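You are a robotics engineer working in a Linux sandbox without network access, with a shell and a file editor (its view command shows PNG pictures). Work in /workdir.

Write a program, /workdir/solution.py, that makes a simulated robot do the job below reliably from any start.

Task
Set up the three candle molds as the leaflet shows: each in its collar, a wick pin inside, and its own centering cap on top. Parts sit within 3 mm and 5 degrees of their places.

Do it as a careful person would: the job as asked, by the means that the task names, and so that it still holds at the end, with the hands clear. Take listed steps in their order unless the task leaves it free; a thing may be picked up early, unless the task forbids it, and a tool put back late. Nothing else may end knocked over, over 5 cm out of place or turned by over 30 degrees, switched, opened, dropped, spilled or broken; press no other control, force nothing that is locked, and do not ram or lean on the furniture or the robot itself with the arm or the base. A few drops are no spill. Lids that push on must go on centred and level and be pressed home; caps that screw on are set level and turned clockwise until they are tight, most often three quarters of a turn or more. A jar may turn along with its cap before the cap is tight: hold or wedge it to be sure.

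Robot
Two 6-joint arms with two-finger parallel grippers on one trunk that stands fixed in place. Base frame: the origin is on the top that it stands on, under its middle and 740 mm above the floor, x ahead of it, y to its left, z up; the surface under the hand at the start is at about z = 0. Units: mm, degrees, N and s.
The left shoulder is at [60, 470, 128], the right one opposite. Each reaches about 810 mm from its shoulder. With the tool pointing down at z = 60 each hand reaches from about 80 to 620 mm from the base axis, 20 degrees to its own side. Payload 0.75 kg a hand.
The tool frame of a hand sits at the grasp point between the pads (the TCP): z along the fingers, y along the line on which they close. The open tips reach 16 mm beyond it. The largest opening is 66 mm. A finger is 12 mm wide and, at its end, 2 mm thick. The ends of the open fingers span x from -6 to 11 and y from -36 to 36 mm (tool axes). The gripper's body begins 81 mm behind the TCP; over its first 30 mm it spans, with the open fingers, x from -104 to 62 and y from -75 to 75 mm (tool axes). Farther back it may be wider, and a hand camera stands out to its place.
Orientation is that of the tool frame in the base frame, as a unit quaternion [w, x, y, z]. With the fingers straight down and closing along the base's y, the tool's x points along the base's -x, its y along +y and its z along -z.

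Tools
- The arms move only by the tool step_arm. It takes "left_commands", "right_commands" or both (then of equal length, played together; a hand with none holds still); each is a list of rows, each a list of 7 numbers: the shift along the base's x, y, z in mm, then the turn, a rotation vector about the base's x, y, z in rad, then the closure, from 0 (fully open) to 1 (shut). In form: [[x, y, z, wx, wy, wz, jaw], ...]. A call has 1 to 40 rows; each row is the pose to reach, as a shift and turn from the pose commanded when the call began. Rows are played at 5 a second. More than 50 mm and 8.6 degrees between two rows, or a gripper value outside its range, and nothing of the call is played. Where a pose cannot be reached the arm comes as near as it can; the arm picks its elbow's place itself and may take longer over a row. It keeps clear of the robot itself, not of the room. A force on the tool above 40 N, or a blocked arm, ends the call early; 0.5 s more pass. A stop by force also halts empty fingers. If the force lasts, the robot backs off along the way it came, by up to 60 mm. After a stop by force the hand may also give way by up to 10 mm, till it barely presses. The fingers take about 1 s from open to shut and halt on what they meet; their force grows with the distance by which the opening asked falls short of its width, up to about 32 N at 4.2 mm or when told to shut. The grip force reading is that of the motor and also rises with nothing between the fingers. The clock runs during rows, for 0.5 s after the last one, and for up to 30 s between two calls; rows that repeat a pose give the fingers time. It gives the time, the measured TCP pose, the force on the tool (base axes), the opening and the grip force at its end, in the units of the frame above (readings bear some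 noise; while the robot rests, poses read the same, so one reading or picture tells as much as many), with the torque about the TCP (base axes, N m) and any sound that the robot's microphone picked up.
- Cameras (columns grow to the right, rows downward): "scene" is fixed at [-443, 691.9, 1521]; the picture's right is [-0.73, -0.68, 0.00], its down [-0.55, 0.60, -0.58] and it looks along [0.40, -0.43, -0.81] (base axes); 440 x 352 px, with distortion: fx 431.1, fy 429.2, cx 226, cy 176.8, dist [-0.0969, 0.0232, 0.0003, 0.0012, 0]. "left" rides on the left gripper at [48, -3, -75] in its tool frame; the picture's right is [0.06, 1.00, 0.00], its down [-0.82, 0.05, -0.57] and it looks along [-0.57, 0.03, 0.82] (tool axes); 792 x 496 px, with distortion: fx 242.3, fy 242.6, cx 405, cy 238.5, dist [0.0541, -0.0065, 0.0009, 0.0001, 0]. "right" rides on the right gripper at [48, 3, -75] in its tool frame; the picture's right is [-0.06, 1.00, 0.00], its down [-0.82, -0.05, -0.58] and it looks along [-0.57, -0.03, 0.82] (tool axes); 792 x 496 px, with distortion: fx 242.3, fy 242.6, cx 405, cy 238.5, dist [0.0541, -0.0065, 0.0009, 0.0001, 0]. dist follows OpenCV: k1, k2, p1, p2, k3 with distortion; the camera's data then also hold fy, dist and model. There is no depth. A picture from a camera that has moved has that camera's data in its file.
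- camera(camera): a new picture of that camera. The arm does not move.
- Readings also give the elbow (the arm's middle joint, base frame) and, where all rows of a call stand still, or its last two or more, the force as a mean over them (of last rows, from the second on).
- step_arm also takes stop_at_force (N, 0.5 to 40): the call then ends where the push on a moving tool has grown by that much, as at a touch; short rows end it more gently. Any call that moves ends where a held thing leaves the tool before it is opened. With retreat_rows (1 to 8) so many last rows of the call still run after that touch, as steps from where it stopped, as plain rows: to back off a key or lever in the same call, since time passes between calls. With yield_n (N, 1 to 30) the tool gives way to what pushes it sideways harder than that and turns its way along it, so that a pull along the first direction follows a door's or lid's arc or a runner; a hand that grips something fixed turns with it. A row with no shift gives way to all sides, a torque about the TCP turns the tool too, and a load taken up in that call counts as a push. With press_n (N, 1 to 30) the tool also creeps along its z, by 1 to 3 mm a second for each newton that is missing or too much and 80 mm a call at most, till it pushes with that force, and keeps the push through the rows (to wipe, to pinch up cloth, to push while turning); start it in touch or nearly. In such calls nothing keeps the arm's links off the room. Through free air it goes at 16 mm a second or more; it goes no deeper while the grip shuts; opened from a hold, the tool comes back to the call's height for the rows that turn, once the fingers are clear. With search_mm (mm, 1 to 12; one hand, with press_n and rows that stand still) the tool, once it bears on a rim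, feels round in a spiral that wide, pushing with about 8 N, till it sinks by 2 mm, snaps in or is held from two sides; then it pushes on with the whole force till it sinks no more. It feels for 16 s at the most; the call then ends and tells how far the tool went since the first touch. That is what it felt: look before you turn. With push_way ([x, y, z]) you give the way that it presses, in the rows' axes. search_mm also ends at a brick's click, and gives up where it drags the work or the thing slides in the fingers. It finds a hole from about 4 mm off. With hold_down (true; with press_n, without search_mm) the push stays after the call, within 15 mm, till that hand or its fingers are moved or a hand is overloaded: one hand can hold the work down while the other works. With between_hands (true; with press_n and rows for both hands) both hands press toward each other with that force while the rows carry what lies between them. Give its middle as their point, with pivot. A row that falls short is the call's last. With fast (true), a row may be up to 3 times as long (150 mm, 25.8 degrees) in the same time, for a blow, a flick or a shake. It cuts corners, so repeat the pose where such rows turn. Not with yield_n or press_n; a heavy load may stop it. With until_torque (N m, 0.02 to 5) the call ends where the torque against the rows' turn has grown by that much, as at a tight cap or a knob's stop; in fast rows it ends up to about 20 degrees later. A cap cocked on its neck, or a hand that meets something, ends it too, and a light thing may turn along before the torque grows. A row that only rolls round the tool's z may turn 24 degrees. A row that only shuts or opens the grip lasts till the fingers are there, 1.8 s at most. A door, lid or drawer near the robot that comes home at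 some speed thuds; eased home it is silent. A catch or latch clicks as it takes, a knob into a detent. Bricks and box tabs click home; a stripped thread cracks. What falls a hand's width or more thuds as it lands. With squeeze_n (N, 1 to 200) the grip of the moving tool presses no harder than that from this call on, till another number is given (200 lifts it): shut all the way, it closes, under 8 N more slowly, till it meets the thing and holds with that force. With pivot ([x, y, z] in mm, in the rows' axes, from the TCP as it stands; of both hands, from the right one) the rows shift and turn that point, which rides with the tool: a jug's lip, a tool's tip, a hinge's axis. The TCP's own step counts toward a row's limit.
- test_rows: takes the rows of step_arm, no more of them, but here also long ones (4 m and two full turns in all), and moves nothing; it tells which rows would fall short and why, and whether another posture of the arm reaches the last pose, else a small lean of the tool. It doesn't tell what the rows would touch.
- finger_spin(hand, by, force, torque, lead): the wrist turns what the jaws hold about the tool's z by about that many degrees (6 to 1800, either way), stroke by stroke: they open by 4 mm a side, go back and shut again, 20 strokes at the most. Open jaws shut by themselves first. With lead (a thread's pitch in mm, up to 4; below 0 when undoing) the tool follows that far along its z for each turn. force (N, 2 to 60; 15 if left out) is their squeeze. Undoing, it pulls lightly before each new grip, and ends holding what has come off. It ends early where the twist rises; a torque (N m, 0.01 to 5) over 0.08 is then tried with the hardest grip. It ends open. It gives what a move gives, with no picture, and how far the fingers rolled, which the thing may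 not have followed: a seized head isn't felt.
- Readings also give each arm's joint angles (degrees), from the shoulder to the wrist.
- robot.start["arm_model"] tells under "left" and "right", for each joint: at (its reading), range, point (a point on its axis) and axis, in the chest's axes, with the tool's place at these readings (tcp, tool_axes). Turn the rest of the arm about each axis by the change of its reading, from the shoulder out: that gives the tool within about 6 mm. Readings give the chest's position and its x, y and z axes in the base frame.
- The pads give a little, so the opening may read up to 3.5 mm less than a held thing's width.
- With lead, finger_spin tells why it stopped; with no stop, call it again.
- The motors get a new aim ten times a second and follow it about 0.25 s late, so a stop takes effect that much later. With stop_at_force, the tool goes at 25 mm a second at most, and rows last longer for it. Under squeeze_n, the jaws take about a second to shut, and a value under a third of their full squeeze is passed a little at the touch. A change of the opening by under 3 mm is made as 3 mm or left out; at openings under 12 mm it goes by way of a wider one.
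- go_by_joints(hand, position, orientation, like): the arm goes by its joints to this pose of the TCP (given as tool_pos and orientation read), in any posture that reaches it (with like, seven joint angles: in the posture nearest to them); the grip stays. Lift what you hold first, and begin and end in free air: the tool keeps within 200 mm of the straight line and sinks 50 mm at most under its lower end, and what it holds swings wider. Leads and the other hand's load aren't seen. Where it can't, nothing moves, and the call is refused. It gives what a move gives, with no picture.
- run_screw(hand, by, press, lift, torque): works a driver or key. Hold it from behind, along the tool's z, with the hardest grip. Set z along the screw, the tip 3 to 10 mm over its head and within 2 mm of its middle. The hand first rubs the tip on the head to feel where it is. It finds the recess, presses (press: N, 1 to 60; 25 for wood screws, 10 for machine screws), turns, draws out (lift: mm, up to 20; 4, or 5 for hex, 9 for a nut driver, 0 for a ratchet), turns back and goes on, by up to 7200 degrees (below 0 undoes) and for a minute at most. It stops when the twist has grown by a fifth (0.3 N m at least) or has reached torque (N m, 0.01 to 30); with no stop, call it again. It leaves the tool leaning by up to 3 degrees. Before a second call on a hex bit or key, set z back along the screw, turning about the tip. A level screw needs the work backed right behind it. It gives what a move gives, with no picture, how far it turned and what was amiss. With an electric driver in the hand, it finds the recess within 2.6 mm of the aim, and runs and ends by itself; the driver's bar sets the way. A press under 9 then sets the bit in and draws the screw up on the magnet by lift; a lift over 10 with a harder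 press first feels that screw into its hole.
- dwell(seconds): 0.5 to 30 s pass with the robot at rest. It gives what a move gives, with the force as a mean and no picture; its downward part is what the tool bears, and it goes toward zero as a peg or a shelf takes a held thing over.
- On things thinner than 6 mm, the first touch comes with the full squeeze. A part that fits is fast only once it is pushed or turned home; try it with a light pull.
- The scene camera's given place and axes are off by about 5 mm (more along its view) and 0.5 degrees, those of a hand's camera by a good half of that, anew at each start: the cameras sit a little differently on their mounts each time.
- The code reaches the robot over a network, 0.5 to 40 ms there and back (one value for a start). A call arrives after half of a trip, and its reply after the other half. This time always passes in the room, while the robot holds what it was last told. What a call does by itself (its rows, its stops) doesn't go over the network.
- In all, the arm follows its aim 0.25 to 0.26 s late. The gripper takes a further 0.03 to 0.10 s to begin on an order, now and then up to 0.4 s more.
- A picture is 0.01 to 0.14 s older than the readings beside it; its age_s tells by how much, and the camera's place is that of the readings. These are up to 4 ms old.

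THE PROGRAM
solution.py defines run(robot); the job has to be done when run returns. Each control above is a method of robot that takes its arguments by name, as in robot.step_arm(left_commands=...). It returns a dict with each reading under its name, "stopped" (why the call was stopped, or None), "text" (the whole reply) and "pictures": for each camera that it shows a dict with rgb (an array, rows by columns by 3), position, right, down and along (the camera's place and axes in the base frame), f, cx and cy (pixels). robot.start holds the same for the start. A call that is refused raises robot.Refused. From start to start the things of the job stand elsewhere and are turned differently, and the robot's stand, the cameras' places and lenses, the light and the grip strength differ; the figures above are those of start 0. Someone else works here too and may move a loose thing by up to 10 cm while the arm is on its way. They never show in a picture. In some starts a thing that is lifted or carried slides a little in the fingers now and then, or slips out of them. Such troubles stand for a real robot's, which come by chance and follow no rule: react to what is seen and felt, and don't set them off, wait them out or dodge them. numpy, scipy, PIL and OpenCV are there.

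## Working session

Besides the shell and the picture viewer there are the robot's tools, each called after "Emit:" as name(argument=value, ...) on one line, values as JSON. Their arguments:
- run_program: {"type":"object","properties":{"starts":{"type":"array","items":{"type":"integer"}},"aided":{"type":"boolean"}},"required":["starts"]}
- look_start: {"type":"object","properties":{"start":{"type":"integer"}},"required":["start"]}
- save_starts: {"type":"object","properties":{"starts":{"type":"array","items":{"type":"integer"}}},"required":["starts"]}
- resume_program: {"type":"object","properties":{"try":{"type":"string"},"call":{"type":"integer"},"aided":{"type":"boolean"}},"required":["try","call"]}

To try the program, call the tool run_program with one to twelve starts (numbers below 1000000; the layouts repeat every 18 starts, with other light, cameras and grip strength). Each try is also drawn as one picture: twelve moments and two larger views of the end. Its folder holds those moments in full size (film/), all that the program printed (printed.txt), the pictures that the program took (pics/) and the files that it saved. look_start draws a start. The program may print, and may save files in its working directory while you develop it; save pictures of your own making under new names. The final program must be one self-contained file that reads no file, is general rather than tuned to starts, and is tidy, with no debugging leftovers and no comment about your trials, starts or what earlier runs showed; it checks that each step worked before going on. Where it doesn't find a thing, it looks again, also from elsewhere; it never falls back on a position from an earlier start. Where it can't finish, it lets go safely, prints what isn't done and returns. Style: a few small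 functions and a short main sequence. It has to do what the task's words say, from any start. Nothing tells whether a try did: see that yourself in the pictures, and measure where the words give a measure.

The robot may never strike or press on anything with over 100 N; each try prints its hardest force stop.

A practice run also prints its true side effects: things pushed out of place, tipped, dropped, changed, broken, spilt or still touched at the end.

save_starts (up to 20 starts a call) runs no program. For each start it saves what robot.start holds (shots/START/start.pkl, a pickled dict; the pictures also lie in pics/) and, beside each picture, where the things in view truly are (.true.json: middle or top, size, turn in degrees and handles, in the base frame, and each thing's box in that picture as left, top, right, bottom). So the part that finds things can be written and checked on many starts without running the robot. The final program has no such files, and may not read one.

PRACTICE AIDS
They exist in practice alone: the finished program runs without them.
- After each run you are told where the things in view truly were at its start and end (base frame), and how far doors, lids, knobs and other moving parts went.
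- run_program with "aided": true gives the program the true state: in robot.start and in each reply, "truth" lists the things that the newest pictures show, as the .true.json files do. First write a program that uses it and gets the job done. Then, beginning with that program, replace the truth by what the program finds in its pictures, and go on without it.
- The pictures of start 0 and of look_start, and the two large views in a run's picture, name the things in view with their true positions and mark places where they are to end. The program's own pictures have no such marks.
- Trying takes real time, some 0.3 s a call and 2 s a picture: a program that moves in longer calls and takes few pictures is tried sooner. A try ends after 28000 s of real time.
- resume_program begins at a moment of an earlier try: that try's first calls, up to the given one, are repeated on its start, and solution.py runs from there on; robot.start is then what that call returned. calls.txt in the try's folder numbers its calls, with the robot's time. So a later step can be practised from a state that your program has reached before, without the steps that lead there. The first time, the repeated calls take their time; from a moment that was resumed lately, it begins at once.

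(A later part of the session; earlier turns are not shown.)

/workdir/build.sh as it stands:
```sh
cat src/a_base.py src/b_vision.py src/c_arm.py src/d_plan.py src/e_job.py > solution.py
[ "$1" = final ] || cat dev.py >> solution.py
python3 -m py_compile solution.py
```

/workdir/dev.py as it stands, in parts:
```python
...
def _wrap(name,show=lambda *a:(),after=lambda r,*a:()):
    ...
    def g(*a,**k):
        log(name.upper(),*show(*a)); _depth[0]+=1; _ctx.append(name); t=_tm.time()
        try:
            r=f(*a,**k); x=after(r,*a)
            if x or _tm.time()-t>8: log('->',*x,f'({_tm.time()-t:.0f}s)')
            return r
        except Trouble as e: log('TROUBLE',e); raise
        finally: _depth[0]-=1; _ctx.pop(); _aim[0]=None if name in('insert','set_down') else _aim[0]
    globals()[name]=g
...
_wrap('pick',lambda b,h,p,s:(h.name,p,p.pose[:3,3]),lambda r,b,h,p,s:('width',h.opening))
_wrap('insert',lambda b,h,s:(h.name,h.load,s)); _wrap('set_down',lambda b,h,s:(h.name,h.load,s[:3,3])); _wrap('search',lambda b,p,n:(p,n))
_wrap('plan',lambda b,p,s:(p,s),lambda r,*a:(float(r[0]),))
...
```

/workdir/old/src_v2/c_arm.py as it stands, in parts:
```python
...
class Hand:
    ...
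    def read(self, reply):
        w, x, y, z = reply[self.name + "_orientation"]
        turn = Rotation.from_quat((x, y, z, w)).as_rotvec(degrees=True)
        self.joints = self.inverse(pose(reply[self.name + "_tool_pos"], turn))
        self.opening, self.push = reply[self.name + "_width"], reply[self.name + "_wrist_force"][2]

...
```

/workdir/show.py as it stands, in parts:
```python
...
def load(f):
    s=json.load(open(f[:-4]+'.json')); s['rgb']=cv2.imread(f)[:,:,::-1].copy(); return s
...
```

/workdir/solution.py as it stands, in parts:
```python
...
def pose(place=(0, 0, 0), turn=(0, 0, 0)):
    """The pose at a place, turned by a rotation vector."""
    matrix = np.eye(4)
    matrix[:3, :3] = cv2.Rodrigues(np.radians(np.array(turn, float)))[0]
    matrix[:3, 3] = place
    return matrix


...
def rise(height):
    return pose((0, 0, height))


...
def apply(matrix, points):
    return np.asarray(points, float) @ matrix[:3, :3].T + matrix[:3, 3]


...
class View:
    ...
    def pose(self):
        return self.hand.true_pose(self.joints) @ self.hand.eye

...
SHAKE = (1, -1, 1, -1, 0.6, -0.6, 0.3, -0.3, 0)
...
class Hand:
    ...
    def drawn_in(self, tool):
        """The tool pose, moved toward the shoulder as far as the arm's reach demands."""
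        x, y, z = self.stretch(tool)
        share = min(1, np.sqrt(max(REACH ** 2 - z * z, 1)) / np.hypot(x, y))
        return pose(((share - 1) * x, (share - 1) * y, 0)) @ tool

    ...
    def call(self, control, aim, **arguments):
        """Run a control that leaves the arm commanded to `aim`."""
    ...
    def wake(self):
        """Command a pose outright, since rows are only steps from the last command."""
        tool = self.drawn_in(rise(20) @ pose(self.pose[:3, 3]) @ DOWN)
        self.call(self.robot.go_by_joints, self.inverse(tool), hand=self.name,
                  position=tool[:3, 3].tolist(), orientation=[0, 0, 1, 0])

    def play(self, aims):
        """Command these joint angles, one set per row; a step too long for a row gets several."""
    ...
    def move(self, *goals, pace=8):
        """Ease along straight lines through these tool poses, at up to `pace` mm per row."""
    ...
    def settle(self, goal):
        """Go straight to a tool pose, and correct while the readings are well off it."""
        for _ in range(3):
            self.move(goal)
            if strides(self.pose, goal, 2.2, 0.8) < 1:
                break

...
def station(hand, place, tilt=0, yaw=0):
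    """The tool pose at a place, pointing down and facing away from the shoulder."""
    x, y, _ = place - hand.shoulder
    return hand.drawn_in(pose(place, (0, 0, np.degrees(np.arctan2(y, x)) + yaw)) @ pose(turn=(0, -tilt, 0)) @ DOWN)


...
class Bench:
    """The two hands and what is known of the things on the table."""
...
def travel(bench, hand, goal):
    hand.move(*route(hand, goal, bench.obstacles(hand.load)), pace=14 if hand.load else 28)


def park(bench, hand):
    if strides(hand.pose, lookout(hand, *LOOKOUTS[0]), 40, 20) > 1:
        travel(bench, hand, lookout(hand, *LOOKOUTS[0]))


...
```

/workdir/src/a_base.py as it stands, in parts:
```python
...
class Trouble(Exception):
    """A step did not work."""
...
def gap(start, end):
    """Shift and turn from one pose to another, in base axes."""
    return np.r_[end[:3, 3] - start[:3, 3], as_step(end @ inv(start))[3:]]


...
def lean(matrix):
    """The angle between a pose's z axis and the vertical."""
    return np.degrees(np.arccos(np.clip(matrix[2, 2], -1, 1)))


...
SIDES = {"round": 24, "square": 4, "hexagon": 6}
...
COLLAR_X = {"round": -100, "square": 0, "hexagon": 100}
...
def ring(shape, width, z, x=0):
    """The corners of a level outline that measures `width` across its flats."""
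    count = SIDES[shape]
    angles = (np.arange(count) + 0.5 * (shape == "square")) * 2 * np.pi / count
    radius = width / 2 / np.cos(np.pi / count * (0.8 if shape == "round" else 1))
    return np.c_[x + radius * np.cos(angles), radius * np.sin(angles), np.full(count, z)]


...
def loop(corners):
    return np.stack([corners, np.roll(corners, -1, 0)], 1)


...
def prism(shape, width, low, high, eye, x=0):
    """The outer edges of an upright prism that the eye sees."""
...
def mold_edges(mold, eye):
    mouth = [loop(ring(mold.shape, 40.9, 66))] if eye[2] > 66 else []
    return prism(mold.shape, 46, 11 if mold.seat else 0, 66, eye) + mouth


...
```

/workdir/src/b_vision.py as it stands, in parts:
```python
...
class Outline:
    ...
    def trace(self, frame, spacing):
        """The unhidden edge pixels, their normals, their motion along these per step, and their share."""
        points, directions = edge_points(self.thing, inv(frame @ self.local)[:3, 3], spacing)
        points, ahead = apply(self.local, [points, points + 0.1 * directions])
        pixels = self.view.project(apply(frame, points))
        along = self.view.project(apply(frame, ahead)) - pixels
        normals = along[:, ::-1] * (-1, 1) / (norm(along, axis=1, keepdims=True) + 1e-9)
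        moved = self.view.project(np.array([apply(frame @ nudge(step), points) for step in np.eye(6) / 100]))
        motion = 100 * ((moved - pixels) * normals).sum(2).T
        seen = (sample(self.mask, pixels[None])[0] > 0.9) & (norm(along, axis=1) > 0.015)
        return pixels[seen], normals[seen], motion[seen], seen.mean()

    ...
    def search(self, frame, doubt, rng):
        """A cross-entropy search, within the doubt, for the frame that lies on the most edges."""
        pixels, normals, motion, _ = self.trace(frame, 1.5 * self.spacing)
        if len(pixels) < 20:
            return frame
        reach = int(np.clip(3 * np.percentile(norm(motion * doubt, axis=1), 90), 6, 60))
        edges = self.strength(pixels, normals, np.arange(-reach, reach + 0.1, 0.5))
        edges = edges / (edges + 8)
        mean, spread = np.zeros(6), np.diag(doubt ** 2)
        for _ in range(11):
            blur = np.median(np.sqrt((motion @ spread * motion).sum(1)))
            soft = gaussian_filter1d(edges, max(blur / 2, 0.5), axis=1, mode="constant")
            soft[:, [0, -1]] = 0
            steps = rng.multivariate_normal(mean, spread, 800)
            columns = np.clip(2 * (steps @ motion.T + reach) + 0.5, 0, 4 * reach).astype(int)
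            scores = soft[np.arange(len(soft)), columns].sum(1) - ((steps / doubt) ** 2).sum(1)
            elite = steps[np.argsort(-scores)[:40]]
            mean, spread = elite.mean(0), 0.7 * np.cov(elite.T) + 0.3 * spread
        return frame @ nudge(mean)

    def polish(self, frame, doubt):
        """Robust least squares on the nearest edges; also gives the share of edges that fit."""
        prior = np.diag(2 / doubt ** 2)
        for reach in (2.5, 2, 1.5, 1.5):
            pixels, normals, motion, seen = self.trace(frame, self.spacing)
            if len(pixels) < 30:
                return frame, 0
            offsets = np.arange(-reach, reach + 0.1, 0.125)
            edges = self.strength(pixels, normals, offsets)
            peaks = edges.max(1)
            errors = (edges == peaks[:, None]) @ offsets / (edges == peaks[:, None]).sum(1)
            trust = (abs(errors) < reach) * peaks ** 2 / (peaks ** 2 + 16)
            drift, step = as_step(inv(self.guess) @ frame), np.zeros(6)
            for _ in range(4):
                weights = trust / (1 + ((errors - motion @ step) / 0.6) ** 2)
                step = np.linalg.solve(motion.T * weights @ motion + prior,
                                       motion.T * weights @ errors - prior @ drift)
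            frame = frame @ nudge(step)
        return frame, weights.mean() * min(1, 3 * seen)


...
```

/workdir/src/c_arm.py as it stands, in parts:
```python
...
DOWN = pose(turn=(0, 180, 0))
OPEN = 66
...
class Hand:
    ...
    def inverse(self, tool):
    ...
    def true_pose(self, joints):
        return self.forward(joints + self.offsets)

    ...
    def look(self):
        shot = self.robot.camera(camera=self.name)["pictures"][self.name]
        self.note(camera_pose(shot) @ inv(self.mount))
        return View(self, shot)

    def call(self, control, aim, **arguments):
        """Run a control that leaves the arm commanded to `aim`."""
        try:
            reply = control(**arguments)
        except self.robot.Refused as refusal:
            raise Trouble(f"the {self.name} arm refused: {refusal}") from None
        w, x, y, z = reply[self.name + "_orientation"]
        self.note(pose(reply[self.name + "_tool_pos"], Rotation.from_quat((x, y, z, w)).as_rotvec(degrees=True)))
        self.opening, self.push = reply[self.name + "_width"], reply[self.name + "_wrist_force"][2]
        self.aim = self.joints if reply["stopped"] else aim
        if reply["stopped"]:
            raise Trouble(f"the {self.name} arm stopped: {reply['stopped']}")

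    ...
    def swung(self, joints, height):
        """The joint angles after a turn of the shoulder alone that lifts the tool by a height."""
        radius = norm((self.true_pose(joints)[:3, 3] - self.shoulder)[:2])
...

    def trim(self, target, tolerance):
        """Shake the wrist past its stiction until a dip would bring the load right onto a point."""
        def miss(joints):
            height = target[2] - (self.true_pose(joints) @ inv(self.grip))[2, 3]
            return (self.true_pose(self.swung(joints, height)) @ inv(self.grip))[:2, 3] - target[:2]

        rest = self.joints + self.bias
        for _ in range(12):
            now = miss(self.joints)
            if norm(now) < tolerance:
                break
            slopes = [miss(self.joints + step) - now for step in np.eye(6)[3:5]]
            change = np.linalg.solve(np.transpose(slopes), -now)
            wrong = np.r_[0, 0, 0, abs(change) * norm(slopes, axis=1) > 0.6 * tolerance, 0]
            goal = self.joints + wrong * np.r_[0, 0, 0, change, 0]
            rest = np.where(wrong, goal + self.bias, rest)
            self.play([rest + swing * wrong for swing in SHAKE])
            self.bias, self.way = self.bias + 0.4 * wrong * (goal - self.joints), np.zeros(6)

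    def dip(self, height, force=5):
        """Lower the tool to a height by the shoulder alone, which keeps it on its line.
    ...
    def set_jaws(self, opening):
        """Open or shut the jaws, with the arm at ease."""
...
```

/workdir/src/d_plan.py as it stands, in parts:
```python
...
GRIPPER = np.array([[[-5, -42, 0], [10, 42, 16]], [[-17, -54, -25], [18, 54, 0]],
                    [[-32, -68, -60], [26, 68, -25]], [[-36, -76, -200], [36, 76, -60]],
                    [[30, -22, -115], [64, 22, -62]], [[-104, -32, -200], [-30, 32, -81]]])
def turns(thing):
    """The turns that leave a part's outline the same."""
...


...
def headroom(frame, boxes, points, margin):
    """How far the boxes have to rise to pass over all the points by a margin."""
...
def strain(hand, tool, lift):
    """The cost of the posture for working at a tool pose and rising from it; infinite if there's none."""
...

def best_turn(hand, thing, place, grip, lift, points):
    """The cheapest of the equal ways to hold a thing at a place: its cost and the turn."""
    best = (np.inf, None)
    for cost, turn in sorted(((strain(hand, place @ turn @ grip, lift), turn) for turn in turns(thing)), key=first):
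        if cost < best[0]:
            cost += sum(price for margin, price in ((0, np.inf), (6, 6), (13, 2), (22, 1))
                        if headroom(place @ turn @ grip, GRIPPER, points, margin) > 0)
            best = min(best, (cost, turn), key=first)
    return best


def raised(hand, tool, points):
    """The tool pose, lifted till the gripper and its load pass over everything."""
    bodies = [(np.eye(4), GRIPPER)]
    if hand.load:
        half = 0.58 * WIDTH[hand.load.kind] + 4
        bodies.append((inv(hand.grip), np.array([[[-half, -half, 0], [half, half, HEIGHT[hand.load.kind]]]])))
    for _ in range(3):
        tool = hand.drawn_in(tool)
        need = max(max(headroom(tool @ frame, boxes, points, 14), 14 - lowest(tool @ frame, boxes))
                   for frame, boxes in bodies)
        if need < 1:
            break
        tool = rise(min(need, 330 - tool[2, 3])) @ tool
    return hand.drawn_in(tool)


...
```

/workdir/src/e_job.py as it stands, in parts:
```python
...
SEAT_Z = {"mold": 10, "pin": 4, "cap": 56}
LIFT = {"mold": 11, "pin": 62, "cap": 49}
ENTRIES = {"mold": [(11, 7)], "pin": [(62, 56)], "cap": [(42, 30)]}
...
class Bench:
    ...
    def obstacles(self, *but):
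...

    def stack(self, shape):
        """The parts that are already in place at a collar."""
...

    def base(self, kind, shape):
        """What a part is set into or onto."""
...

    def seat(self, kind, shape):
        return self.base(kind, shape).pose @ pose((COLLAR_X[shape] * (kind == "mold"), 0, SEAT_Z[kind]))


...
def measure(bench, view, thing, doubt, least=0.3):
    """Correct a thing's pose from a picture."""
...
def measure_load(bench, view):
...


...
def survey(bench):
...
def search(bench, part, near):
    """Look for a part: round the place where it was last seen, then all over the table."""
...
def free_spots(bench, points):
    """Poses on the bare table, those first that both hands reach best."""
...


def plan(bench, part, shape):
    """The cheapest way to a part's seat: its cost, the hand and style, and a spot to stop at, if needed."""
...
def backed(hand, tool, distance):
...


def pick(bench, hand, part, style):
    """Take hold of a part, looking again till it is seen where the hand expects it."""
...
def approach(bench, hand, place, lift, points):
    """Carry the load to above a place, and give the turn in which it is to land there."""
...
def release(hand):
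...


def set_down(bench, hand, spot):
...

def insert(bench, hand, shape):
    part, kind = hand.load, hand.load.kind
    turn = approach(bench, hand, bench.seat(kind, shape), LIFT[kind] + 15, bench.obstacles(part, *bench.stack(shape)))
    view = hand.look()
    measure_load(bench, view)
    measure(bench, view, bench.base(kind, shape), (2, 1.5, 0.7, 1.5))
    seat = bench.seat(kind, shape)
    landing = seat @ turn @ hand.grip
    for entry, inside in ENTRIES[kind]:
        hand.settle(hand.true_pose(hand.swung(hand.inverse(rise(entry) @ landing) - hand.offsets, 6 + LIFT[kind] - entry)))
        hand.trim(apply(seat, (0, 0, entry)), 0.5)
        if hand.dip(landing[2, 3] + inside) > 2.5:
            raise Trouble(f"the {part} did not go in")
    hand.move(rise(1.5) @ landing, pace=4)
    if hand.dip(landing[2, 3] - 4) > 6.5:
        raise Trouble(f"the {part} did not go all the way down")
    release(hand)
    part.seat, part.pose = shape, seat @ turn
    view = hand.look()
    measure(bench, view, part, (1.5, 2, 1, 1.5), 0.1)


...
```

```bash
cd /workdir && grep -v '^--' runs/016_start1/log.txt | tr -s ' ' | awk '{printf "%s%s", ($1!=p?"\n"$1" ":" "), substr($0,index($0,"["),index($0,"]")-index($0,"[")+1); p=$1}' | cut -c1-170; cat tmp/exp4.py; tail -5 runs/016_start2/calls.txt | cut -c1-300
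```

```text
settle [-1.01 0.1 ] [-0.37 0.03]
dip [-0.4 0.25] [-0.31 0.16] [ 0.25 -0.52] [-0.08 -0.4 ] [ 0.23 -0.15]
settle [-1.03 -0.99] [-0.83 -0.23]
trim [0.71 0.37] [0.26 0.38]
dip [0.74 0.76] [0.86 0.04] [0.61 0.5 ] [0.6 0.23] [ 0.73 -0.44] [0.26 0.92]
settle [0.34 1.21] [0.66 0.22]
trim [-0.31 -0.13]
dip [-0.66 -0.13] [-0.59 -0.27] [-0.56 -0.38] [-0.34 -0.72] [-0.37 -0.71]
settle [-0.49 0.2 ]
trim [-0.41 -0.63] [-0.51 -1.09] [-1. -0.19] [-0.36 -1.7 ] [1.19 0.36] [0.17 0.58] [-0.04 0.61] [ 0.34 -1.17] [-0.55 -0.06] [-0.27 0.23]
dip [-0.14 0.54] [-0.22 0.58] [-0.17 0.25] [-0.13 0.57] [-0.66 0.2 ] [-0.44 0.09]
settle [-1. -0.05] [-0.27 0.13]
dip [-0.11 0.56] [-0.19 0.81] [-0.11 0.63] [-0.59 0.5 ] [-0.25 1.21] [-0.43 0.63]
settle [ 0.53 -1. ] [ 1.03 -0.31]
trim [0.89 0.59] [-0.43 -2.74] [-0.06 -0.38]
dip [-0.47 -0.74] [-0.79 -0.89] [-0.67 0.08] [-0.65 0.31] [-0.95 -0.33] [-0.43 0.45] [-0.75 -0.77]
settle [-1.08 1.39] [ 0.21 -1.14]
trim [ 1.33 -0.38] [-0.12 -0.2 ]
dip [-0.05 0.01] [-0.1 -0.09] [ 0.09 -0.06] [ 0.08 -0.06] [ 0.05 -0.07]
settle [-0.04 -0.17] [-0.26 0.15]
dip [-0.03 0.05] [-0.12 -0.56] [ 0.28 -0.65] [ 0.29 -1.38] [ 0.43 -1.12] [ 0.39 -1.34]
def run(robot):
    np.set_printoptions(suppress=True, precision=2, linewidth=200)
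    h=Hand(robot,'left')
    Hand(robot,'right').move(pose((350,-470,250))@DOWN)
    goal=pose((260,60,200))@spin(-55)@DOWN
    h.move(rise(20)@goal); h.move(goal,pace=6)
    pt=np.array([0,0,70.])
    a=h.aim-np.array([0,.9,.45,0,0,0]); h.play([a]*3)
    a0=a.copy(); q0=h.joints.copy(); p0=apply(spin(55)@h.pose,pt)
    def rep(tag): print(tag,(h.aim-a0)[1:5],(h.joints-q0)[:5],apply(spin(55)@h.pose,pt)-p0)
    for i in range(2): h.play([a]*10); rep('still')
    for name,pat in(('step',[-1,-1,0,0]),('decay',[1,1,-.75,-.75,.5,.5,-.3,-.3,.15,0]),('fast',[1,-1,1,-1,.6,-.6,.3,-.3,0]),('ramp',[-1.5,-1.5,-1,-.5,0])):
        for d in [0,0,0,.1,.2,.3,.2,.1,0]:
            a=a0+np.array([0,0,0,d,d,0]); h.play([a+np.array([0,0,0,1,1,0])*k for k in pat]); rep(name)
    for i in range(3):
        a=a0.copy(); h.play([a+(0,2,0,0,0,0)]*3+[a+(0,1.2,0,0,0,0)]+[a]*2); rep('up')
        for d in(-1,-1.5,-2,-2.5): h.play([a+(0,d,0,0,0,0)]); rep('dip')
135 251.3 s step_arm
136 252.0 s step_arm
137 252.7 s step_arm
138 253.4 s step_arm
139 254.1 s step_arm
```

```bash
cd /workdir && cat > tmp/exp7.py <<'EOF'

LOG=open('log.txt','w')
def print(*a): LOG.write(' '.join(map(str,a))+'\n'); LOG.flush()
def run(robot):
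    np.set_printoptions(suppress=True, precision=2, linewidth=250)
    b=Bench(robot)
    for h in b.hands: h.wake(); h.move(h.drawn_in(rise(270-h.pose[2,3])@h.pose),pace=25)
    for h in b.hands: park(b,h)
    h=b.hands[0]
    for x,y in((200,50),(300,-40)):
        tool=station(h,np.array([x,y*h.side,150]),10); travel(b,h,tool); h.settle(tool)
        def watch(tag,n=8,f=lambda:h.call(robot.dwell,h.aim,seconds=.5)):
            P=[]
            for i in range(n): f(); P.append(apply(h.pose,(0,0,60))-apply(tool,(0,0,60)))
            P=np.array(P); print(tag,'x',P[:,0],'y',P[:,1],'z',P[:,2])
        watch('after settle')
        rest=h.joints+h.bias; h.play([rest]); watch('relaxed'); watch('rows',8,lambda:h.play([rest]))
        h.play([rest+s*np.r_[0,0,0,1,1,0] for s in SHAKE]); watch('shaken')
        h.play([rest-(0,1.3,0,0,0,0)]); watch('dipped')
        h.play([rest-(0,1.3,0,0,0,0)+(.12,0,.3,.15,.2,.2)]); watch('loaded')
EOF
sh build.sh final; cat tmp/exp7.py >> solution.py
```

```text
(no output)
```

Emit:
run_program(starts=[2], aided=true)

```text
start 2: the program ran to its end; ended at 125 s after 117 calls; force stops 0; side effects: none; picture: runs/017_start2/film.png
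truly, at the start (base frame, mm): pouring plate middle [306.0, 58.0, 11.0], turned -89.0 degrees; round mold middle [340.0, -349.0, 33.0], turned 130.0 degrees; wick pin middle [176.0, 188.0, 51.0], turned 164.0 degrees; round centering cap middle [218.0, 313.0, 8.0], turned -155.0 degrees; square mold middle [419.0, -57.0, 33.0], turned -130.0 degrees; wick pin middle [311.0, 420.0, 51.0], turned -117.0 degrees; square centering cap middle [119.0, 41.0, 8.0], turned 160.0 degrees; hexagon mold middle [299.0, -212.0, 33.0], turned 172.0 degrees; wick pin middle [210.0, -152.0, 51.0], turned 174.0 degrees; hexagon centering cap middle [412.0, 312.0, 8.0], turned 137.0 degrees; leaflet middle [638.0, 41.0, 133.0], turned -70.0 degrees
truly, at the end (base frame, mm): pouring plate middle [306.0, 58.0, 11.0], turned -89.0 degrees; round mold middle [340.0, -349.0, 33.0], turned 130.0 degrees; wick pin middle [176.0, 188.0, 51.0], turned 164.0 degrees; round centering cap middle [218.0, 313.0, 8.0], turned -155.0 degrees; square mold middle [419.0, -57.0, 33.0], turned -130.0 degrees; wick pin middle [311.0, 420.0, 51.0], turned -117.0 degrees; square centering cap middle [119.0, 41.0, 8.0], turned 160.0 degrees; hexagon mold middle [299.0, -212.0, 33.0], turned 172.0 degrees; wick pin middle [210.0, -152.0, 51.0], turned 174.0 degrees; hexagon centering cap middle [412.0, 312.0, 8.0], turned 137.0 degrees; leaflet middle [638.0, 41.0, 133.0], turned -70.0 degrees
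```

```bash
cd /workdir && cat runs/017_start2/log.txt | tr -s ' ' | cut -c1-230
```

```text
after settle x [-0.41 -0.41 -0.29 0.01 0.11 0.11 0.11 0.11] y [ 0.81 0.51 0.14 -0.06 -0.43 -0.53 -0.63 -0.83] z [-0.74 -0.54 -0.41 -0.11 0.01 0.01 0.11 0.11]
relaxed x [-0.05 -0.15 -0.15 -0.15 -0.35 -0.35 -0.35 -0.35] y [-1.13 -1.23 -1.23 -1.23 -1.53 -1.53 -1.53 -1.53] z [0.42 0.42 0.52 0.62 0.72 0.82 0.92 0.92]
rows x [-0.35 -0.45 -0.45 -0.45 -0.45 -0.45 -0.35 -0.45] y [-1.53 -1.63 -1.63 -1.63 -1.63 -1.63 -1.7 -1.8 ] z [1.02 1.02 1.02 1.12 1.12 1.12 1.14 1.24]
shaken x [-1.56 -1.56 -1.54 -1.54 -1.34 -1.24 -1.24 -1.24] y [-2.39 -2.49 -2.76 -2.86 -2.86 -2.96 -2.96 -3.06] z [1.23 1.33 1.56 1.66 1.86 1.96 1.96 2.06]
dipped x [-1.14 -1.04 -1.04 -0.84 -0.84 -0.74 -0.74 -0.64] y [-2.43 -2.53 -2.53 -2.63 -2.73 -2.73 -2.72 -2.72] z [-3.57 -3.67 -3.77 -3.77 -3.87 -3.97 -4.07 -4.17]
loaded x [0.21 0.19 0.29 0.29 0.39 0.39 0.49 0.49] y [-0.72 -0.56 -0.46 -0.46 0.04 0.04 0.04 0.14] z [-4.74 -4.87 -5.07 -5.17 -5.37 -5.47 -5.57 -5.67]
after settle x [-2.38 -2.28 -2.28 -2.28 -2.44 -2.44 -2.54 -2.44] y [1.83 1.77 1.97 1.97 1.87 1.87 1.77 1.7 ] z [-2.42 -2.01 -1.61 -1.31 -0.9 -0.6 -0.1 0.22]
relaxed x [-2.29 -2.2 -2.26 -2.36 -2.27 -2.27 -2.37 -2.33] y [ 1.24 0.78 0.58 0.38 0.22 0.12 -0.08 -0.36] z [1.05 1.56 1.88 2.18 2.49 2.69 2.89 3.12]
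rows x [-2.33 -2.33 -2.23 -2.23 -2.23 -2.33 -2.33 -2.53] y [-0.46 -0.46 -0.36 -0.36 -0.46 -0.46 -0.56 -0.56] z [3.22 3.42 3.62 3.72 3.82 4.02 4.12 4.12]
shaken x [-3.26 -3.36 -3.36 -3.36 -3.46 -3.46 -3.46 -3.56] y [-1.26 -1.16 -1.16 -1.06 -1.06 -0.96 -0.96 -0.96] z [2.75 2.75 2.75 2.85 2.85 2.85 2.95 3.05]
dipped x [-3.27 -3.27 -3.27 -3.18 -3.18 -3.18 -3.18 -3.18] y [ 0.22 0.12 0.02 -0.09 -0.09 -0.19 -0.29 -0.29] z [2.89 2.89 2.99 2.99 2.99 2.99 2.99 2.99]
loaded x [-2.57 -2.57 -2.57 -2.4 -1.9 -2. -2. -1.9 ] y [1.04 1.1 1.1 1.24 1.24 1.4 1.4 1.4 ] z [1.46 1.34 1.14 1.05 0.85 0.73 0.53 0.43]
```

```bash
cd /workdir
python3 - <<'EOF'
s=open('src/a_base.py').read()
s=s.replace('''    mouth = [loop(ring(mold.shape, 40.9, 66))] if eye[2] > 66 else []
    return prism(mold.shape, 46, 11 if mold.seat else 0, 66, eye) + mouth
''','''    rim, foot, walls = prism(mold.shape, 46, 16 if mold.seat else 0, 66, eye)
    return [rim, walls] + [foot] * (not mold.seat) + [loop(ring(mold.shape, 40.9, 66))] * int(eye[2] > 66)
''')
open('src/a_base.py','w').write(s)
s=open('src/b_vision.py').read()
s=s.replace(''', their motion along these per step, and their share."""''',''' and their motion along these per step."""''')
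s=s.replace('motion[seen], seen.mean()','motion[seen]').replace('pixels, normals, motion, _ = self','pixels, normals, motion = self').replace('pixels, normals, motion, seen = self','pixels, normals, motion = self')
s=s.replace('weights.mean() * min(1, 3 * seen)','weights.sum() / max(len(weights), 90)')
open('src/b_vision.py','w').write(s)
s=open('src/c_arm.py').read()
s=s.replace('''        if reply["stopped"]:
            raise''','''        if "left the tool" in (reply["stopped"] or ""):
            self.load = None
        if reply["stopped"]:
            raise''').replace('for _ in range(12):\n            now = miss','for _ in range(9):\n            now = miss')
open('src/c_arm.py','w').write(s)
s=open('src/d_plan.py').read()
a=s.index('def best_turn'); b=s.index('def raised')
s=s[:a]+'''def best_turn(hand, thing, place, grip, lift, points):
    """The cheapest of the equal ways to hold a thing at a place: its cost and the turn.

    Above the table, the camera had best look across the plate rather than along it.
    """
    tools, best = [(place @ turn @ grip, turn) for turn in turns(thing)], (np.inf, None)
    options = [(strain(hand, tool, lift) + 1.5 * (place[2, 3] > 8) * (tool[:3, 0] @ place[:3, 0]) ** 2, tool, turn)
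               for tool, turn in tools]
    for cost, tool, turn in sorted(options, key=first):
        if cost < best[0]:
            cost += sum(price for margin, price in ((0, np.inf), (6, 6), (13, 2), (22, 1))
                        if headroom(tool, GRIPPER, points, margin) > 0)
            best = min(best, (cost, turn), key=first)
    return best


'''+s[b:]
open('src/d_plan.py','w').write(s)
s=open('src/e_job.py').read()
s=s.replace('''        return self.base(kind, shape).pose @ pose((COLLAR_X[shape] * (kind == "mold"), 0, SEAT_Z[kind]))
''','''        return self.base(kind, shape).pose @ pose((COLLAR_X[shape] * (kind == "mold"), 0, SEAT_Z[kind]))
''')
a=s.index('def insert(')
s=s[:a]+'''def lower_in(bench, hand, shape):
    """Line the load up over its seat and lower it in."""
    part, kind = hand.load, hand.load.kind
    turn = approach(bench, hand, bench.seat(kind, shape), LIFT[kind] + 15, bench.obstacles(part, *bench.stack(shape)))
    view = hand.look()
    measure_load(bench, view)
    measure(bench, view, bench.base(kind, shape), (2, 1.5, 0.4, 1.5))
    seat = bench.seat(kind, shape)
    landing = seat @ turn @ hand.grip
    for entry, inside in ENTRIES[kind]:
        hand.settle(hand.true_pose(hand.swung(hand.inverse(rise(entry) @ landing) - hand.offsets, 6 + LIFT[kind] - entry)))
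        hand.trim(apply(seat, (0, 0, entry)), 1.2 if kind == "mold" else 0.6)
        if hand.dip(landing[2, 3] + inside) > 2.5:
            raise Trouble(f"the {part} did not go in")
    hand.move(rise(1.5) @ landing, pace=4)
    if hand.dip(landing[2, 3] - 4) > 6.5:
        raise Trouble(f"the {part} did not go all the way down")


def insert(bench, hand, shape):
    part = hand.load
    for tries_left in (3, 2, 1, 0):
        try:
            lower_in(bench, hand, shape)
            break
        except Trouble as trouble:
            print(trouble)
            if not (tries_left and hand.load):
                raise
    release(hand)
    part.seat = shape
    view = hand.look()
    measure(bench, view, part, (1.5, 2, 0.6, 1.5), 0.1)


def recover(bench, hand, part):
    """Get the hand empty and clear after some trouble, and find the part again."""
    if hand.load:
        points = bench.obstacles(part)
        spots = [spot for spot in free_spots(bench, points) if best_turn(hand, part, spot, hand.grip, 10, points)[0] < 20]
        set_down(bench, hand, min(spots, key=lambda spot: norm(gap(spot, part.pose)[:3])))
        return
    hand.set_jaws(OPEN)
    hand.move(backed(hand, hand.pose, 50), pace=12)
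    near, part.pose, part.seat = part.pose[:3, 3], None, None
    search(bench, part, near)


def install(bench, kind, shape):
    for _ in range(8):
        parts = [part for part in bench.parts if part.kind == kind and not part.seat and (kind == "pin" or part.shape == shape)]
        cost, hand, style, spot, part = min(((*plan(bench, part, shape), part) for part in parts), key=first)
        print("PLAN", part, shape, cost, hand.name, lean(style @ DOWN), None if spot is None else spot[:2, 3])
        try:
            pick(bench, hand, part, style)
            if spot is None:
                return insert(bench, hand, shape)
            set_down(bench, hand, spot)
        except Trouble as trouble:
            print(trouble)
            recover(bench, hand, part)


def run(robot):
    bench = Bench(robot)
    survey(bench)
    for kind in SEAT_Z:
        for shape in SIDES:
            install(bench, kind, shape)
    for hand in bench.hands:
        park(bench, hand)
'''
open('src/e_job.py','w').write(s)
s=open('dev.py').read()
s=s.replace("name in('insert','set_down')","name in('lower_in','set_down')").replace("_wrap('insert',","_wrap('lower_in'); _wrap('recover'); _wrap('insert',")
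open('dev.py','w').write(s)
EOF
sh build.sh
```

```text
(no output)
```

Emit:
run_program(starts=[1,2], aided=true)

```text
start 1: the program ran to its end; ended at 2350 s after 1708 calls; force stops 0; side effects: mold cap round is still touched; picture: runs/018_start1/film.png
truly, at the start (base frame, mm): pouring plate middle [240.0, -35.0, 11.0], turned -99.0 degrees; round mold middle [433.0, -184.0, 33.0], turned -48.0 degrees; wick pin middle [410.0, -3.0, 51.0], turned -151.0 degrees; round centering cap middle [301.0, 190.0, 8.0], turned -90.0 degrees; square mold middle [286.0, -274.0, 33.0], turned -5.0 degrees; wick pin middle [113.0, 351.0, 51.0], turned -124.0 degrees; square centering cap middle [190.0, 214.0, 8.0], turned -108.0 degrees; hexagon mold middle [397.0, -91.0, 33.0], turned 144.0 degrees; wick pin middle [119.0, 85.0, 51.0], turned 92.0 degrees; hexagon centering cap middle [424.0, 162.0, 8.0], turned -9.0 degrees; leaflet middle [620.0, -107.0, 133.0], turned -100.0 degrees
truly, at the end (base frame, mm): pouring plate middle [240.0, -35.0, 11.0], turned -99.0 degrees; round mold middle [256.0, 63.0, 43.0], turned -77.0 degrees; wick pin middle [410.0, -3.0, 51.0], turned -151.0 degrees; round centering cap middle [256.0, 62.0, 77.0], turned -149.0 degrees; square mold middle [241.0, -35.0, 43.0], turned 171.0 degrees; wick pin middle [113.0, 351.0, 51.0], turned -124.0 degrees; square centering cap middle [190.0, 214.0, 8.0], turned -108.0 degrees; hexagon mold middle [224.0, -133.0, 43.0], turned 141.0 degrees; wick pin middle [224.0, -133.0, 65.0], turned -162.0 degrees; hexagon centering cap middle [424.0, 162.0, 8.0], turned -9.0 degrees; leaflet middle [620.0, -107.0, 133.0], turned -100.0 degrees
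l the way down
the pin did not go all the way down
the pin did not go all the way down
the pin did not go all the way down
the pin did not go all the way down
the pin did not go all the way down
the pin did not go all the way down
the pin did not go all the way down
the pin did not go all the way down
the pin did not go all the way down
the pin did not go all the way down
the pin did not go all the way down
the pin did not go all the way down
the pin did not go all the way down
the pin did not go all the way down
the pin did not go all the way down
the pin did not go all the way down
the pin did not go all the way down
the pin did not go all the way down
the pin did not go all the way down
the pin did not go all the way down
the pin did not go all the way down
the pin did not go all the way down
the pin did not go all the way down
the pin did not go all the way down
the pin did not go all the way down
the pin did not go all the way down
the pin did not go all the way down
the pin did not go all the way down
the pin did not go all the way down
the pin did not go all the way down
the pin did not go all the way down
the pin did not go all the way down
the pin did not go all the way down
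the pin did not go all the way down
the pin did not go all the way down
the pin did not go all the way down
the pin did not go all the way down
the pin did not go all the way down
the pin did not go all the way down
the pin did not go all the way down
the pin did not go all the way down
the pin did not go all the way down
the pin did not go all the way down
the pin did not go all the way down
the pin did not go all the way down
the pin did not go all the way down
the pin did not go all the way down
the pin did not go all the way down
the pin did not go all the way down
the round cap did not go all the way down
the round cap did not go all the way down
the round cap did not go all the way down
the round cap did not go all the way down
the round cap did not go all the way down
the round cap did not go all the way down
the round cap did not go all the way down
the round cap did not go all the way down
the round cap did not go all the way down
the round cap did not go all the way down
, in g
    r=f(*a,**k); x=after(r,*a)
  File "solution.py", line 1057, in recover
    set_down(bench, hand, min(spots, key=lambda spot: norm(gap(spot, part.pose)[:3])))
                          ~~~^^^^^^^^^^^^^^^^^^^^^^^^^^^^^^^^^^^^^^^^^^^^^^^^^^^^^^^^
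ValueError: min() iterable argument is empty

start 2: the program ran to its end; ended at 423 s after 278 calls; force stops 0; side effects: none; picture: runs/018_start2/film.png
truly, at the start (base frame, mm): pouring plate middle [306.0, 58.0, 11.0], turned -89.0 degrees; round mold middle [340.0, -349.0, 33.0], turned 130.0 degrees; wick pin middle [176.0, 188.0, 51.0], turned 164.0 degrees; round centering cap middle [218.0, 313.0, 8.0], turned -155.0 degrees; square mold middle [419.0, -57.0, 33.0], turned -130.0 degrees; wick pin middle [311.0, 420.0, 51.0], turned -117.0 degrees; square centering cap middle [119.0, 41.0, 8.0], turned 160.0 degrees; hexagon mold middle [299.0, -212.0, 33.0], turned 172.0 degrees; wick pin middle [210.0, -152.0, 51.0], turned 174.0 degrees; hexagon centering cap middle [412.0, 312.0, 8.0], turned 137.0 degrees; leaflet middle [638.0, 41.0, 133.0], turned -70.0 degrees
truly, at the end (base frame, mm): pouring plate middle [306.0, 58.0, 11.0], turned -89.0 degrees; round mold middle [305.0, 158.0, 43.0], turned -127.0 degrees; wick pin middle [307.0, 58.0, 65.0], turned -131.0 degrees; round centering cap middle [218.0, 313.0, 8.0], turned -155.0 degrees; square mold middle [307.0, 58.0, 43.0], turned -89.0 degrees; wick pin middle [305.0, 159.0, 65.0], turned -104.0 degrees; square centering cap middle [119.0, 41.0, 8.0], turned 160.0 degrees; hexagon mold middle [307.0, -41.0, 43.0], turned 151.0 degrees; wick pin middle [210.0, -152.0, 51.0], turned 174.0 degrees; hexagon centering cap middle [412.0, 312.0, 8.0], turned 137.0 degrees
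the round mold is not where it should be
the pin did not go all the way down
the pin did not go all the way down
the left arm stopped: stopped in row 4 (left hand): the held thing left the tool; the commanded pose is now the measured one
the left arm stopped: stopped in row 4 (left hand): the held thing left the tool; the commanded pose is now the measured one
le "solution.py", line 1062, in recover
    search(bench, part, near)
    ~~~~~~^^^^^^^^^^^^^^^^^^^
  File "solution.py", line 1122, in g
    r=f(*a,**k); x=after(r,*a)
  File "solution.py", line 928, in search
    raise Trouble(f"the {part} was not found")
<run_path>.Trouble: the pin was not found
```

```bash
cd /workdir
grep -n 'INSERT' runs/018_start1/log.txt | head -5; awk '/INSERT . pin|INSERT (left|right) pin/{c++} c==1' runs/018_start1/log.txt | cut -c8-120 | head -75
```

```text
40: 103.1 c52  INSERT right round mold round
78: 138.7 c79  INSERT right square mold square
113: 173.1 c104 INSERT right hexagon mold hexagon
154: 211.0 c132 INSERT left pin round
266: 299.9 c201 INSERT left pin round
c132 INSERT left pin round
c132   LOWER_IN
c134     [pic 37 left ]
c134     fit pin held  q 0.50 [-0.2  0.1  0.4  0.6  0.6  0.2]
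c134     fit round mold  round q 0.69 [-0.  -0.7 -0.3 -0.2  0.2 -0.3]
c136     settled [ 0.6  0.1  1.3 -0.  -0.1 -0.1]
c136     trim
c136     dip
c137     . [ 0.6 -1.1  8.  -0.9 -0.2 -0. ] F -1.60 w 2.80
c138     . [ 0.4 -1.2  5.4 -0.5  0.1 -0.1] F -3.40 w 2.80
c139     . [ 0.7 -2.3  4.9 -0.7  0.1 -0. ] F -0.10 w 2.80
c140     . [ 0.6 -2.9  3.9 -0.7  0.1  0. ] F 6.00 w 2.80
c140     dip -> 9.95 F 6.00
c140     TROUBLE the pin did not go in
c140   PRINT the pin did not go in
c140   LOWER_IN
c142     [pic 38 left ]
c142     fit pin held  q 0.59 [ 0.2  0.2  0.6  0.  -0.2  0.1]
c142     fit round mold  round q 0.72 [-0.5  0.3 -0.5 -0.2  0.2 -0.5]
c144     settled [ 0.9  0.6  0.6 -0.5 -0.3  0. ]
c144     trim
c145     . [ 1.1  0.6  7.3 -1.1 -0.  -0. ] F -2.90 w 2.80
c146     . [ 0.  -1.1  8.5 -1.5  0.1 -0. ] F -1.30 w 2.80
c146     dip
c147     . [ 0.7 -0.4  8.5 -1.3 -0.  -0. ] F -0.30 w 2.80
c148     . [-0.1  1.   4.6 -0.8  0.3 -0.1] F -2.40 w 2.80
c149     . [ 0.3  0.3  3.9 -0.8  0.3 -0.1] F 0.60 w 2.80
c150     . [-0.1  0.6 -0.8 -0.2  0.6 -0.1] F -0.40 w 2.80
c151     . [ 0.   0.7 -1.7 -0.1  0.5 -0.2] F 2.00 w 2.80
c152     . [-0.5  0.7 -5.2  0.2  0.8 -0.2] F 1.60 w 2.80
c152     dip -> 0.75 F 1.60
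c153     . [  0.1  -2.4 -56.7  -0.5   0.6   0.2] F 15.50 w 2.80
c153     dip
c154     . [  0.5  -2.9 -56.7  -0.7   0.4   0.3] F 16.60 w 2.80
c154     dip -> 9.33 F 16.60
c154     TROUBLE the pin did not go all the way down
c154   PRINT the pin did not go all the way down
c154   LOWER_IN
c156     [pic 39 left ]
c156     fit pin held  q 0.46 [ 0.5  2.7 -0.2  0.7 -0.2  0.2]
c156     fit round mold  round q 0.67 [-0.2 -0.6 -0.1 -0.1  0.1 -0.2]
c158     settled [-0.3 -0.2  0.6 -0.3 -0.3 -0.1]
c158     trim
c159     . [-0.2 -0.   7.3 -1.   0.1 -0. ] F -0.20 w 2.80
c160     . [-0.2 -0.9  6.9 -1.3  0.2 -0. ] F 1.40 w 2.80
c160     dip
c161     . [ 0.9 -1.3  6.4 -1.2 -0.  -0. ] F -0.10 w 2.80
c162     . [ 0.5 -0.3  4.  -0.8  0.3 -0. ] F 0.70 w 2.80
c163     . [ 0.4  0.5  0.1 -0.3  0.4  0. ] F 0.30 w 2.80
c164     . [ 0.1  0.4 -3.2 -0.   0.5  0. ] F -0.10 w 2.80
c165     . [ 0.   0.6 -3.7  0.1  0.6  0. ] F 2.50 w 2.80
c166     . [ 0.1  1.2 -6.8  0.4  0.7  0. ] F 0.10 w 2.80
c166     dip -> -0.90 F 0.10
c167     . [ -0.4  -2.5 -56.9  -0.9   0.7   0.1] F 17.50 w 2.80
c167     dip
c168     . [ -0.1  -2.7 -57.   -1.    0.6   0.1] F 17.80 w 2.80
c168     dip -> 9.06 F 17.80
c168     TROUBLE the pin did not go all the way down
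c168   PRINT the pin did not go all the way down
c168   LOWER_IN
c170     [pic 40 left ]
c170     fit pin held  q 0.39 [ 0.7  2.2  0.1 -0.  -0.5 -0. ]
c170     fit round mold  round q 0.54 [ 0.2  0.1 -0.  -0.   0.  -0.1]
c172     settled [ 0.2  0.8  0.7 -0.1 -0.1 -0. ]
c172     trim
c173     . [ 0.8 -1.9  8.1 -1.4  0.2 -0. ] F 0.30 w 2.80
c174     . [ 1.3  0.2  8.1 -1.1  0.1 -0. ] F -1.30 w 2.80
c175     . [ 0.8 -1.1  8.8 -1.3  0.2 -0. ] F 0.70 w 2.80
c175     dip
c176     . [ 1.9 -1.   8.4 -1.3  0.1 -0. ] F 1.60 w 2.80
c177     . [ 0.6 -0.1  5.2 -0.8  0.5 -0. ] F -0.10 w 2.80
c178     . [ 0.5  0.4  2.2 -0.5  0.6 -0. ] F -1.50 w 2.80
c179     . [ 0.7 -0.1  1.4 -0.5  0.6  0. ] F 1.80 w 2.80
c180     . [ 0.4  0.5 -3.7  0.1  0.8  0. ] F -0.70 w 2.80
c181     . [ 0.3  0.6 -4.3  0.   0.9  0. ] F 1.20 w 2.80
```

```bash
cd /workdir && awk '/INSERT (left|right) round cap/{c++} c==1' runs/018_start1/log.txt | cut -c8-120 | head -50; tail -1 runs/018_start1/log.txt; tail -1 runs/018_start2/log.txt
```

```text
c1559INSERT left round cap round
c1559  LOWER_IN
c1561    [pic 215 left ]
c1561    fit round cap held  q 0.49 [ 0.2 -0.   0.2  0.1 -0.6  0.1]
c1561    fit round mold  round q 0.69 [-0.2  0.5 -0.7 -0.   0.2 -0.4]
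c1562    settled [ 0.4  0.5 -0.8  0.2  0.   0.2]
c1562    trim
c1562    dip
c1563    . [ 0.2 -0.1 11.9 -2.2  0.6 -0. ] F 2.70 w 54.20
c1564    . [-0.1  0.2  8.4 -1.8  0.9 -0. ] F 0.20 w 54.20
c1565    . [-0.2  0.4  7.1 -1.6  0.9 -0. ] F 1.40 w 54.20
c1566    . [ 0.   0.4  4.7 -1.4  1.1  0. ] F 1.20 w 54.20
c1567    . [-0.2  0.5  0.9 -0.8  1.3  0. ] F 1.80 w 54.20
c1568    . [-0.3  0.8 -2.5 -0.6  1.6  0. ] F 1.50 w 54.20
c1569    . [-0.3  1.  -4.8 -0.3  1.6 -0. ] F 1.10 w 54.20
c1570    . [-0.7  1.3 -8.1  0.   1.7 -0. ] F 1.90 w 54.20
c1571    . [ -0.8   1.6 -11.    0.3   1.9  -0. ] F 1.70 w 54.20
c1572    . [ -0.8   1.7 -14.3   0.8   2.1  -0. ] F 1.00 w 54.20
c1572    dip -> -2.40 F 1.00
c1573    . [  0.6  -0.  -37.3  -0.8   1.1  -0.5] F 16.60 w 54.20
c1573    dip
c1574    . [  0.5  -0.  -37.3  -0.8   1.   -0.5] F 19.20 w 54.20
c1574    dip -> 8.67 F 19.20
c1574    TROUBLE the round cap did not go all the way down
c1574  PRINT the round cap did not go all the way down
c1574  LOWER_IN
c1576    [pic 216 left ]
c1576    fit round cap held  q 0.49 [ 0.1  0.2 -0.   1.  -0.4 -0.1]
c1576    fit round mold  round q 0.68 [-0.1  0.1 -0.4  0.   0.2 -0.1]
c1577    settled [ 0.4 -0.4  0.5 -0.3 -0.1  0.4]
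c1577    trim
c1578    . [ 0.4 -0.6 13.5 -2.2  0.3 -0.2] F -0.40 w 54.20
c1578    dip
c1579    . [ 0.7 -0.4 10.6 -1.8  0.4 -0.4] F 0.40 w 54.20
c1580    . [ 1.1 -0.6  9.5 -1.8  0.4 -0.3] F 1.30 w 54.20
c1581    . [ 0.8 -0.2  6.4 -1.5  0.6 -0.2] F 1.10 w 54.20
c1582    . [ 0.9 -0.   3.3 -1.1  0.7 -0.2] F 1.40 w 54.20
c1583    . [ 0.5  0.2 -2.  -0.5  1.1 -0.2] F 0.70 w 54.20
c1584    . [ 0.4  0.8 -5.6 -0.1  1.3 -0.2] F 0.50 w 54.20
c1585    . [ 0.4  0.6 -6.9  0.1  1.3 -0.2] F 0.30 w 54.20
c1586    . [ 0.5  0.6 -9.7  0.4  1.4 -0.2] F -0.40 w 54.20
c1587    . [  0.5   0.6 -10.6   0.4   1.6  -0.2] F 1.50 w 54.20
c1588    . [  0.1   0.7 -13.7   0.8   1.7  -0.3] F 1.30 w 54.20
c1588    dip -> -1.76 F 1.30
c1589    . [  0.9  -0.4 -36.6  -0.5   1.   -0.3] F 17.10 w 54.20
c1589    dip
c1590    . [  0.6  -0.5 -36.6  -0.8   1.1  -0.2] F 18.90 w 54.20
c1590    dip -> 9.36 F 18.90
c1590    TROUBLE the round cap did not go all the way down
c1590  PRINT the round cap did not go all the way down
2349.6 c1708END real 1875.85
 422.9 c278 END real 347.44
```

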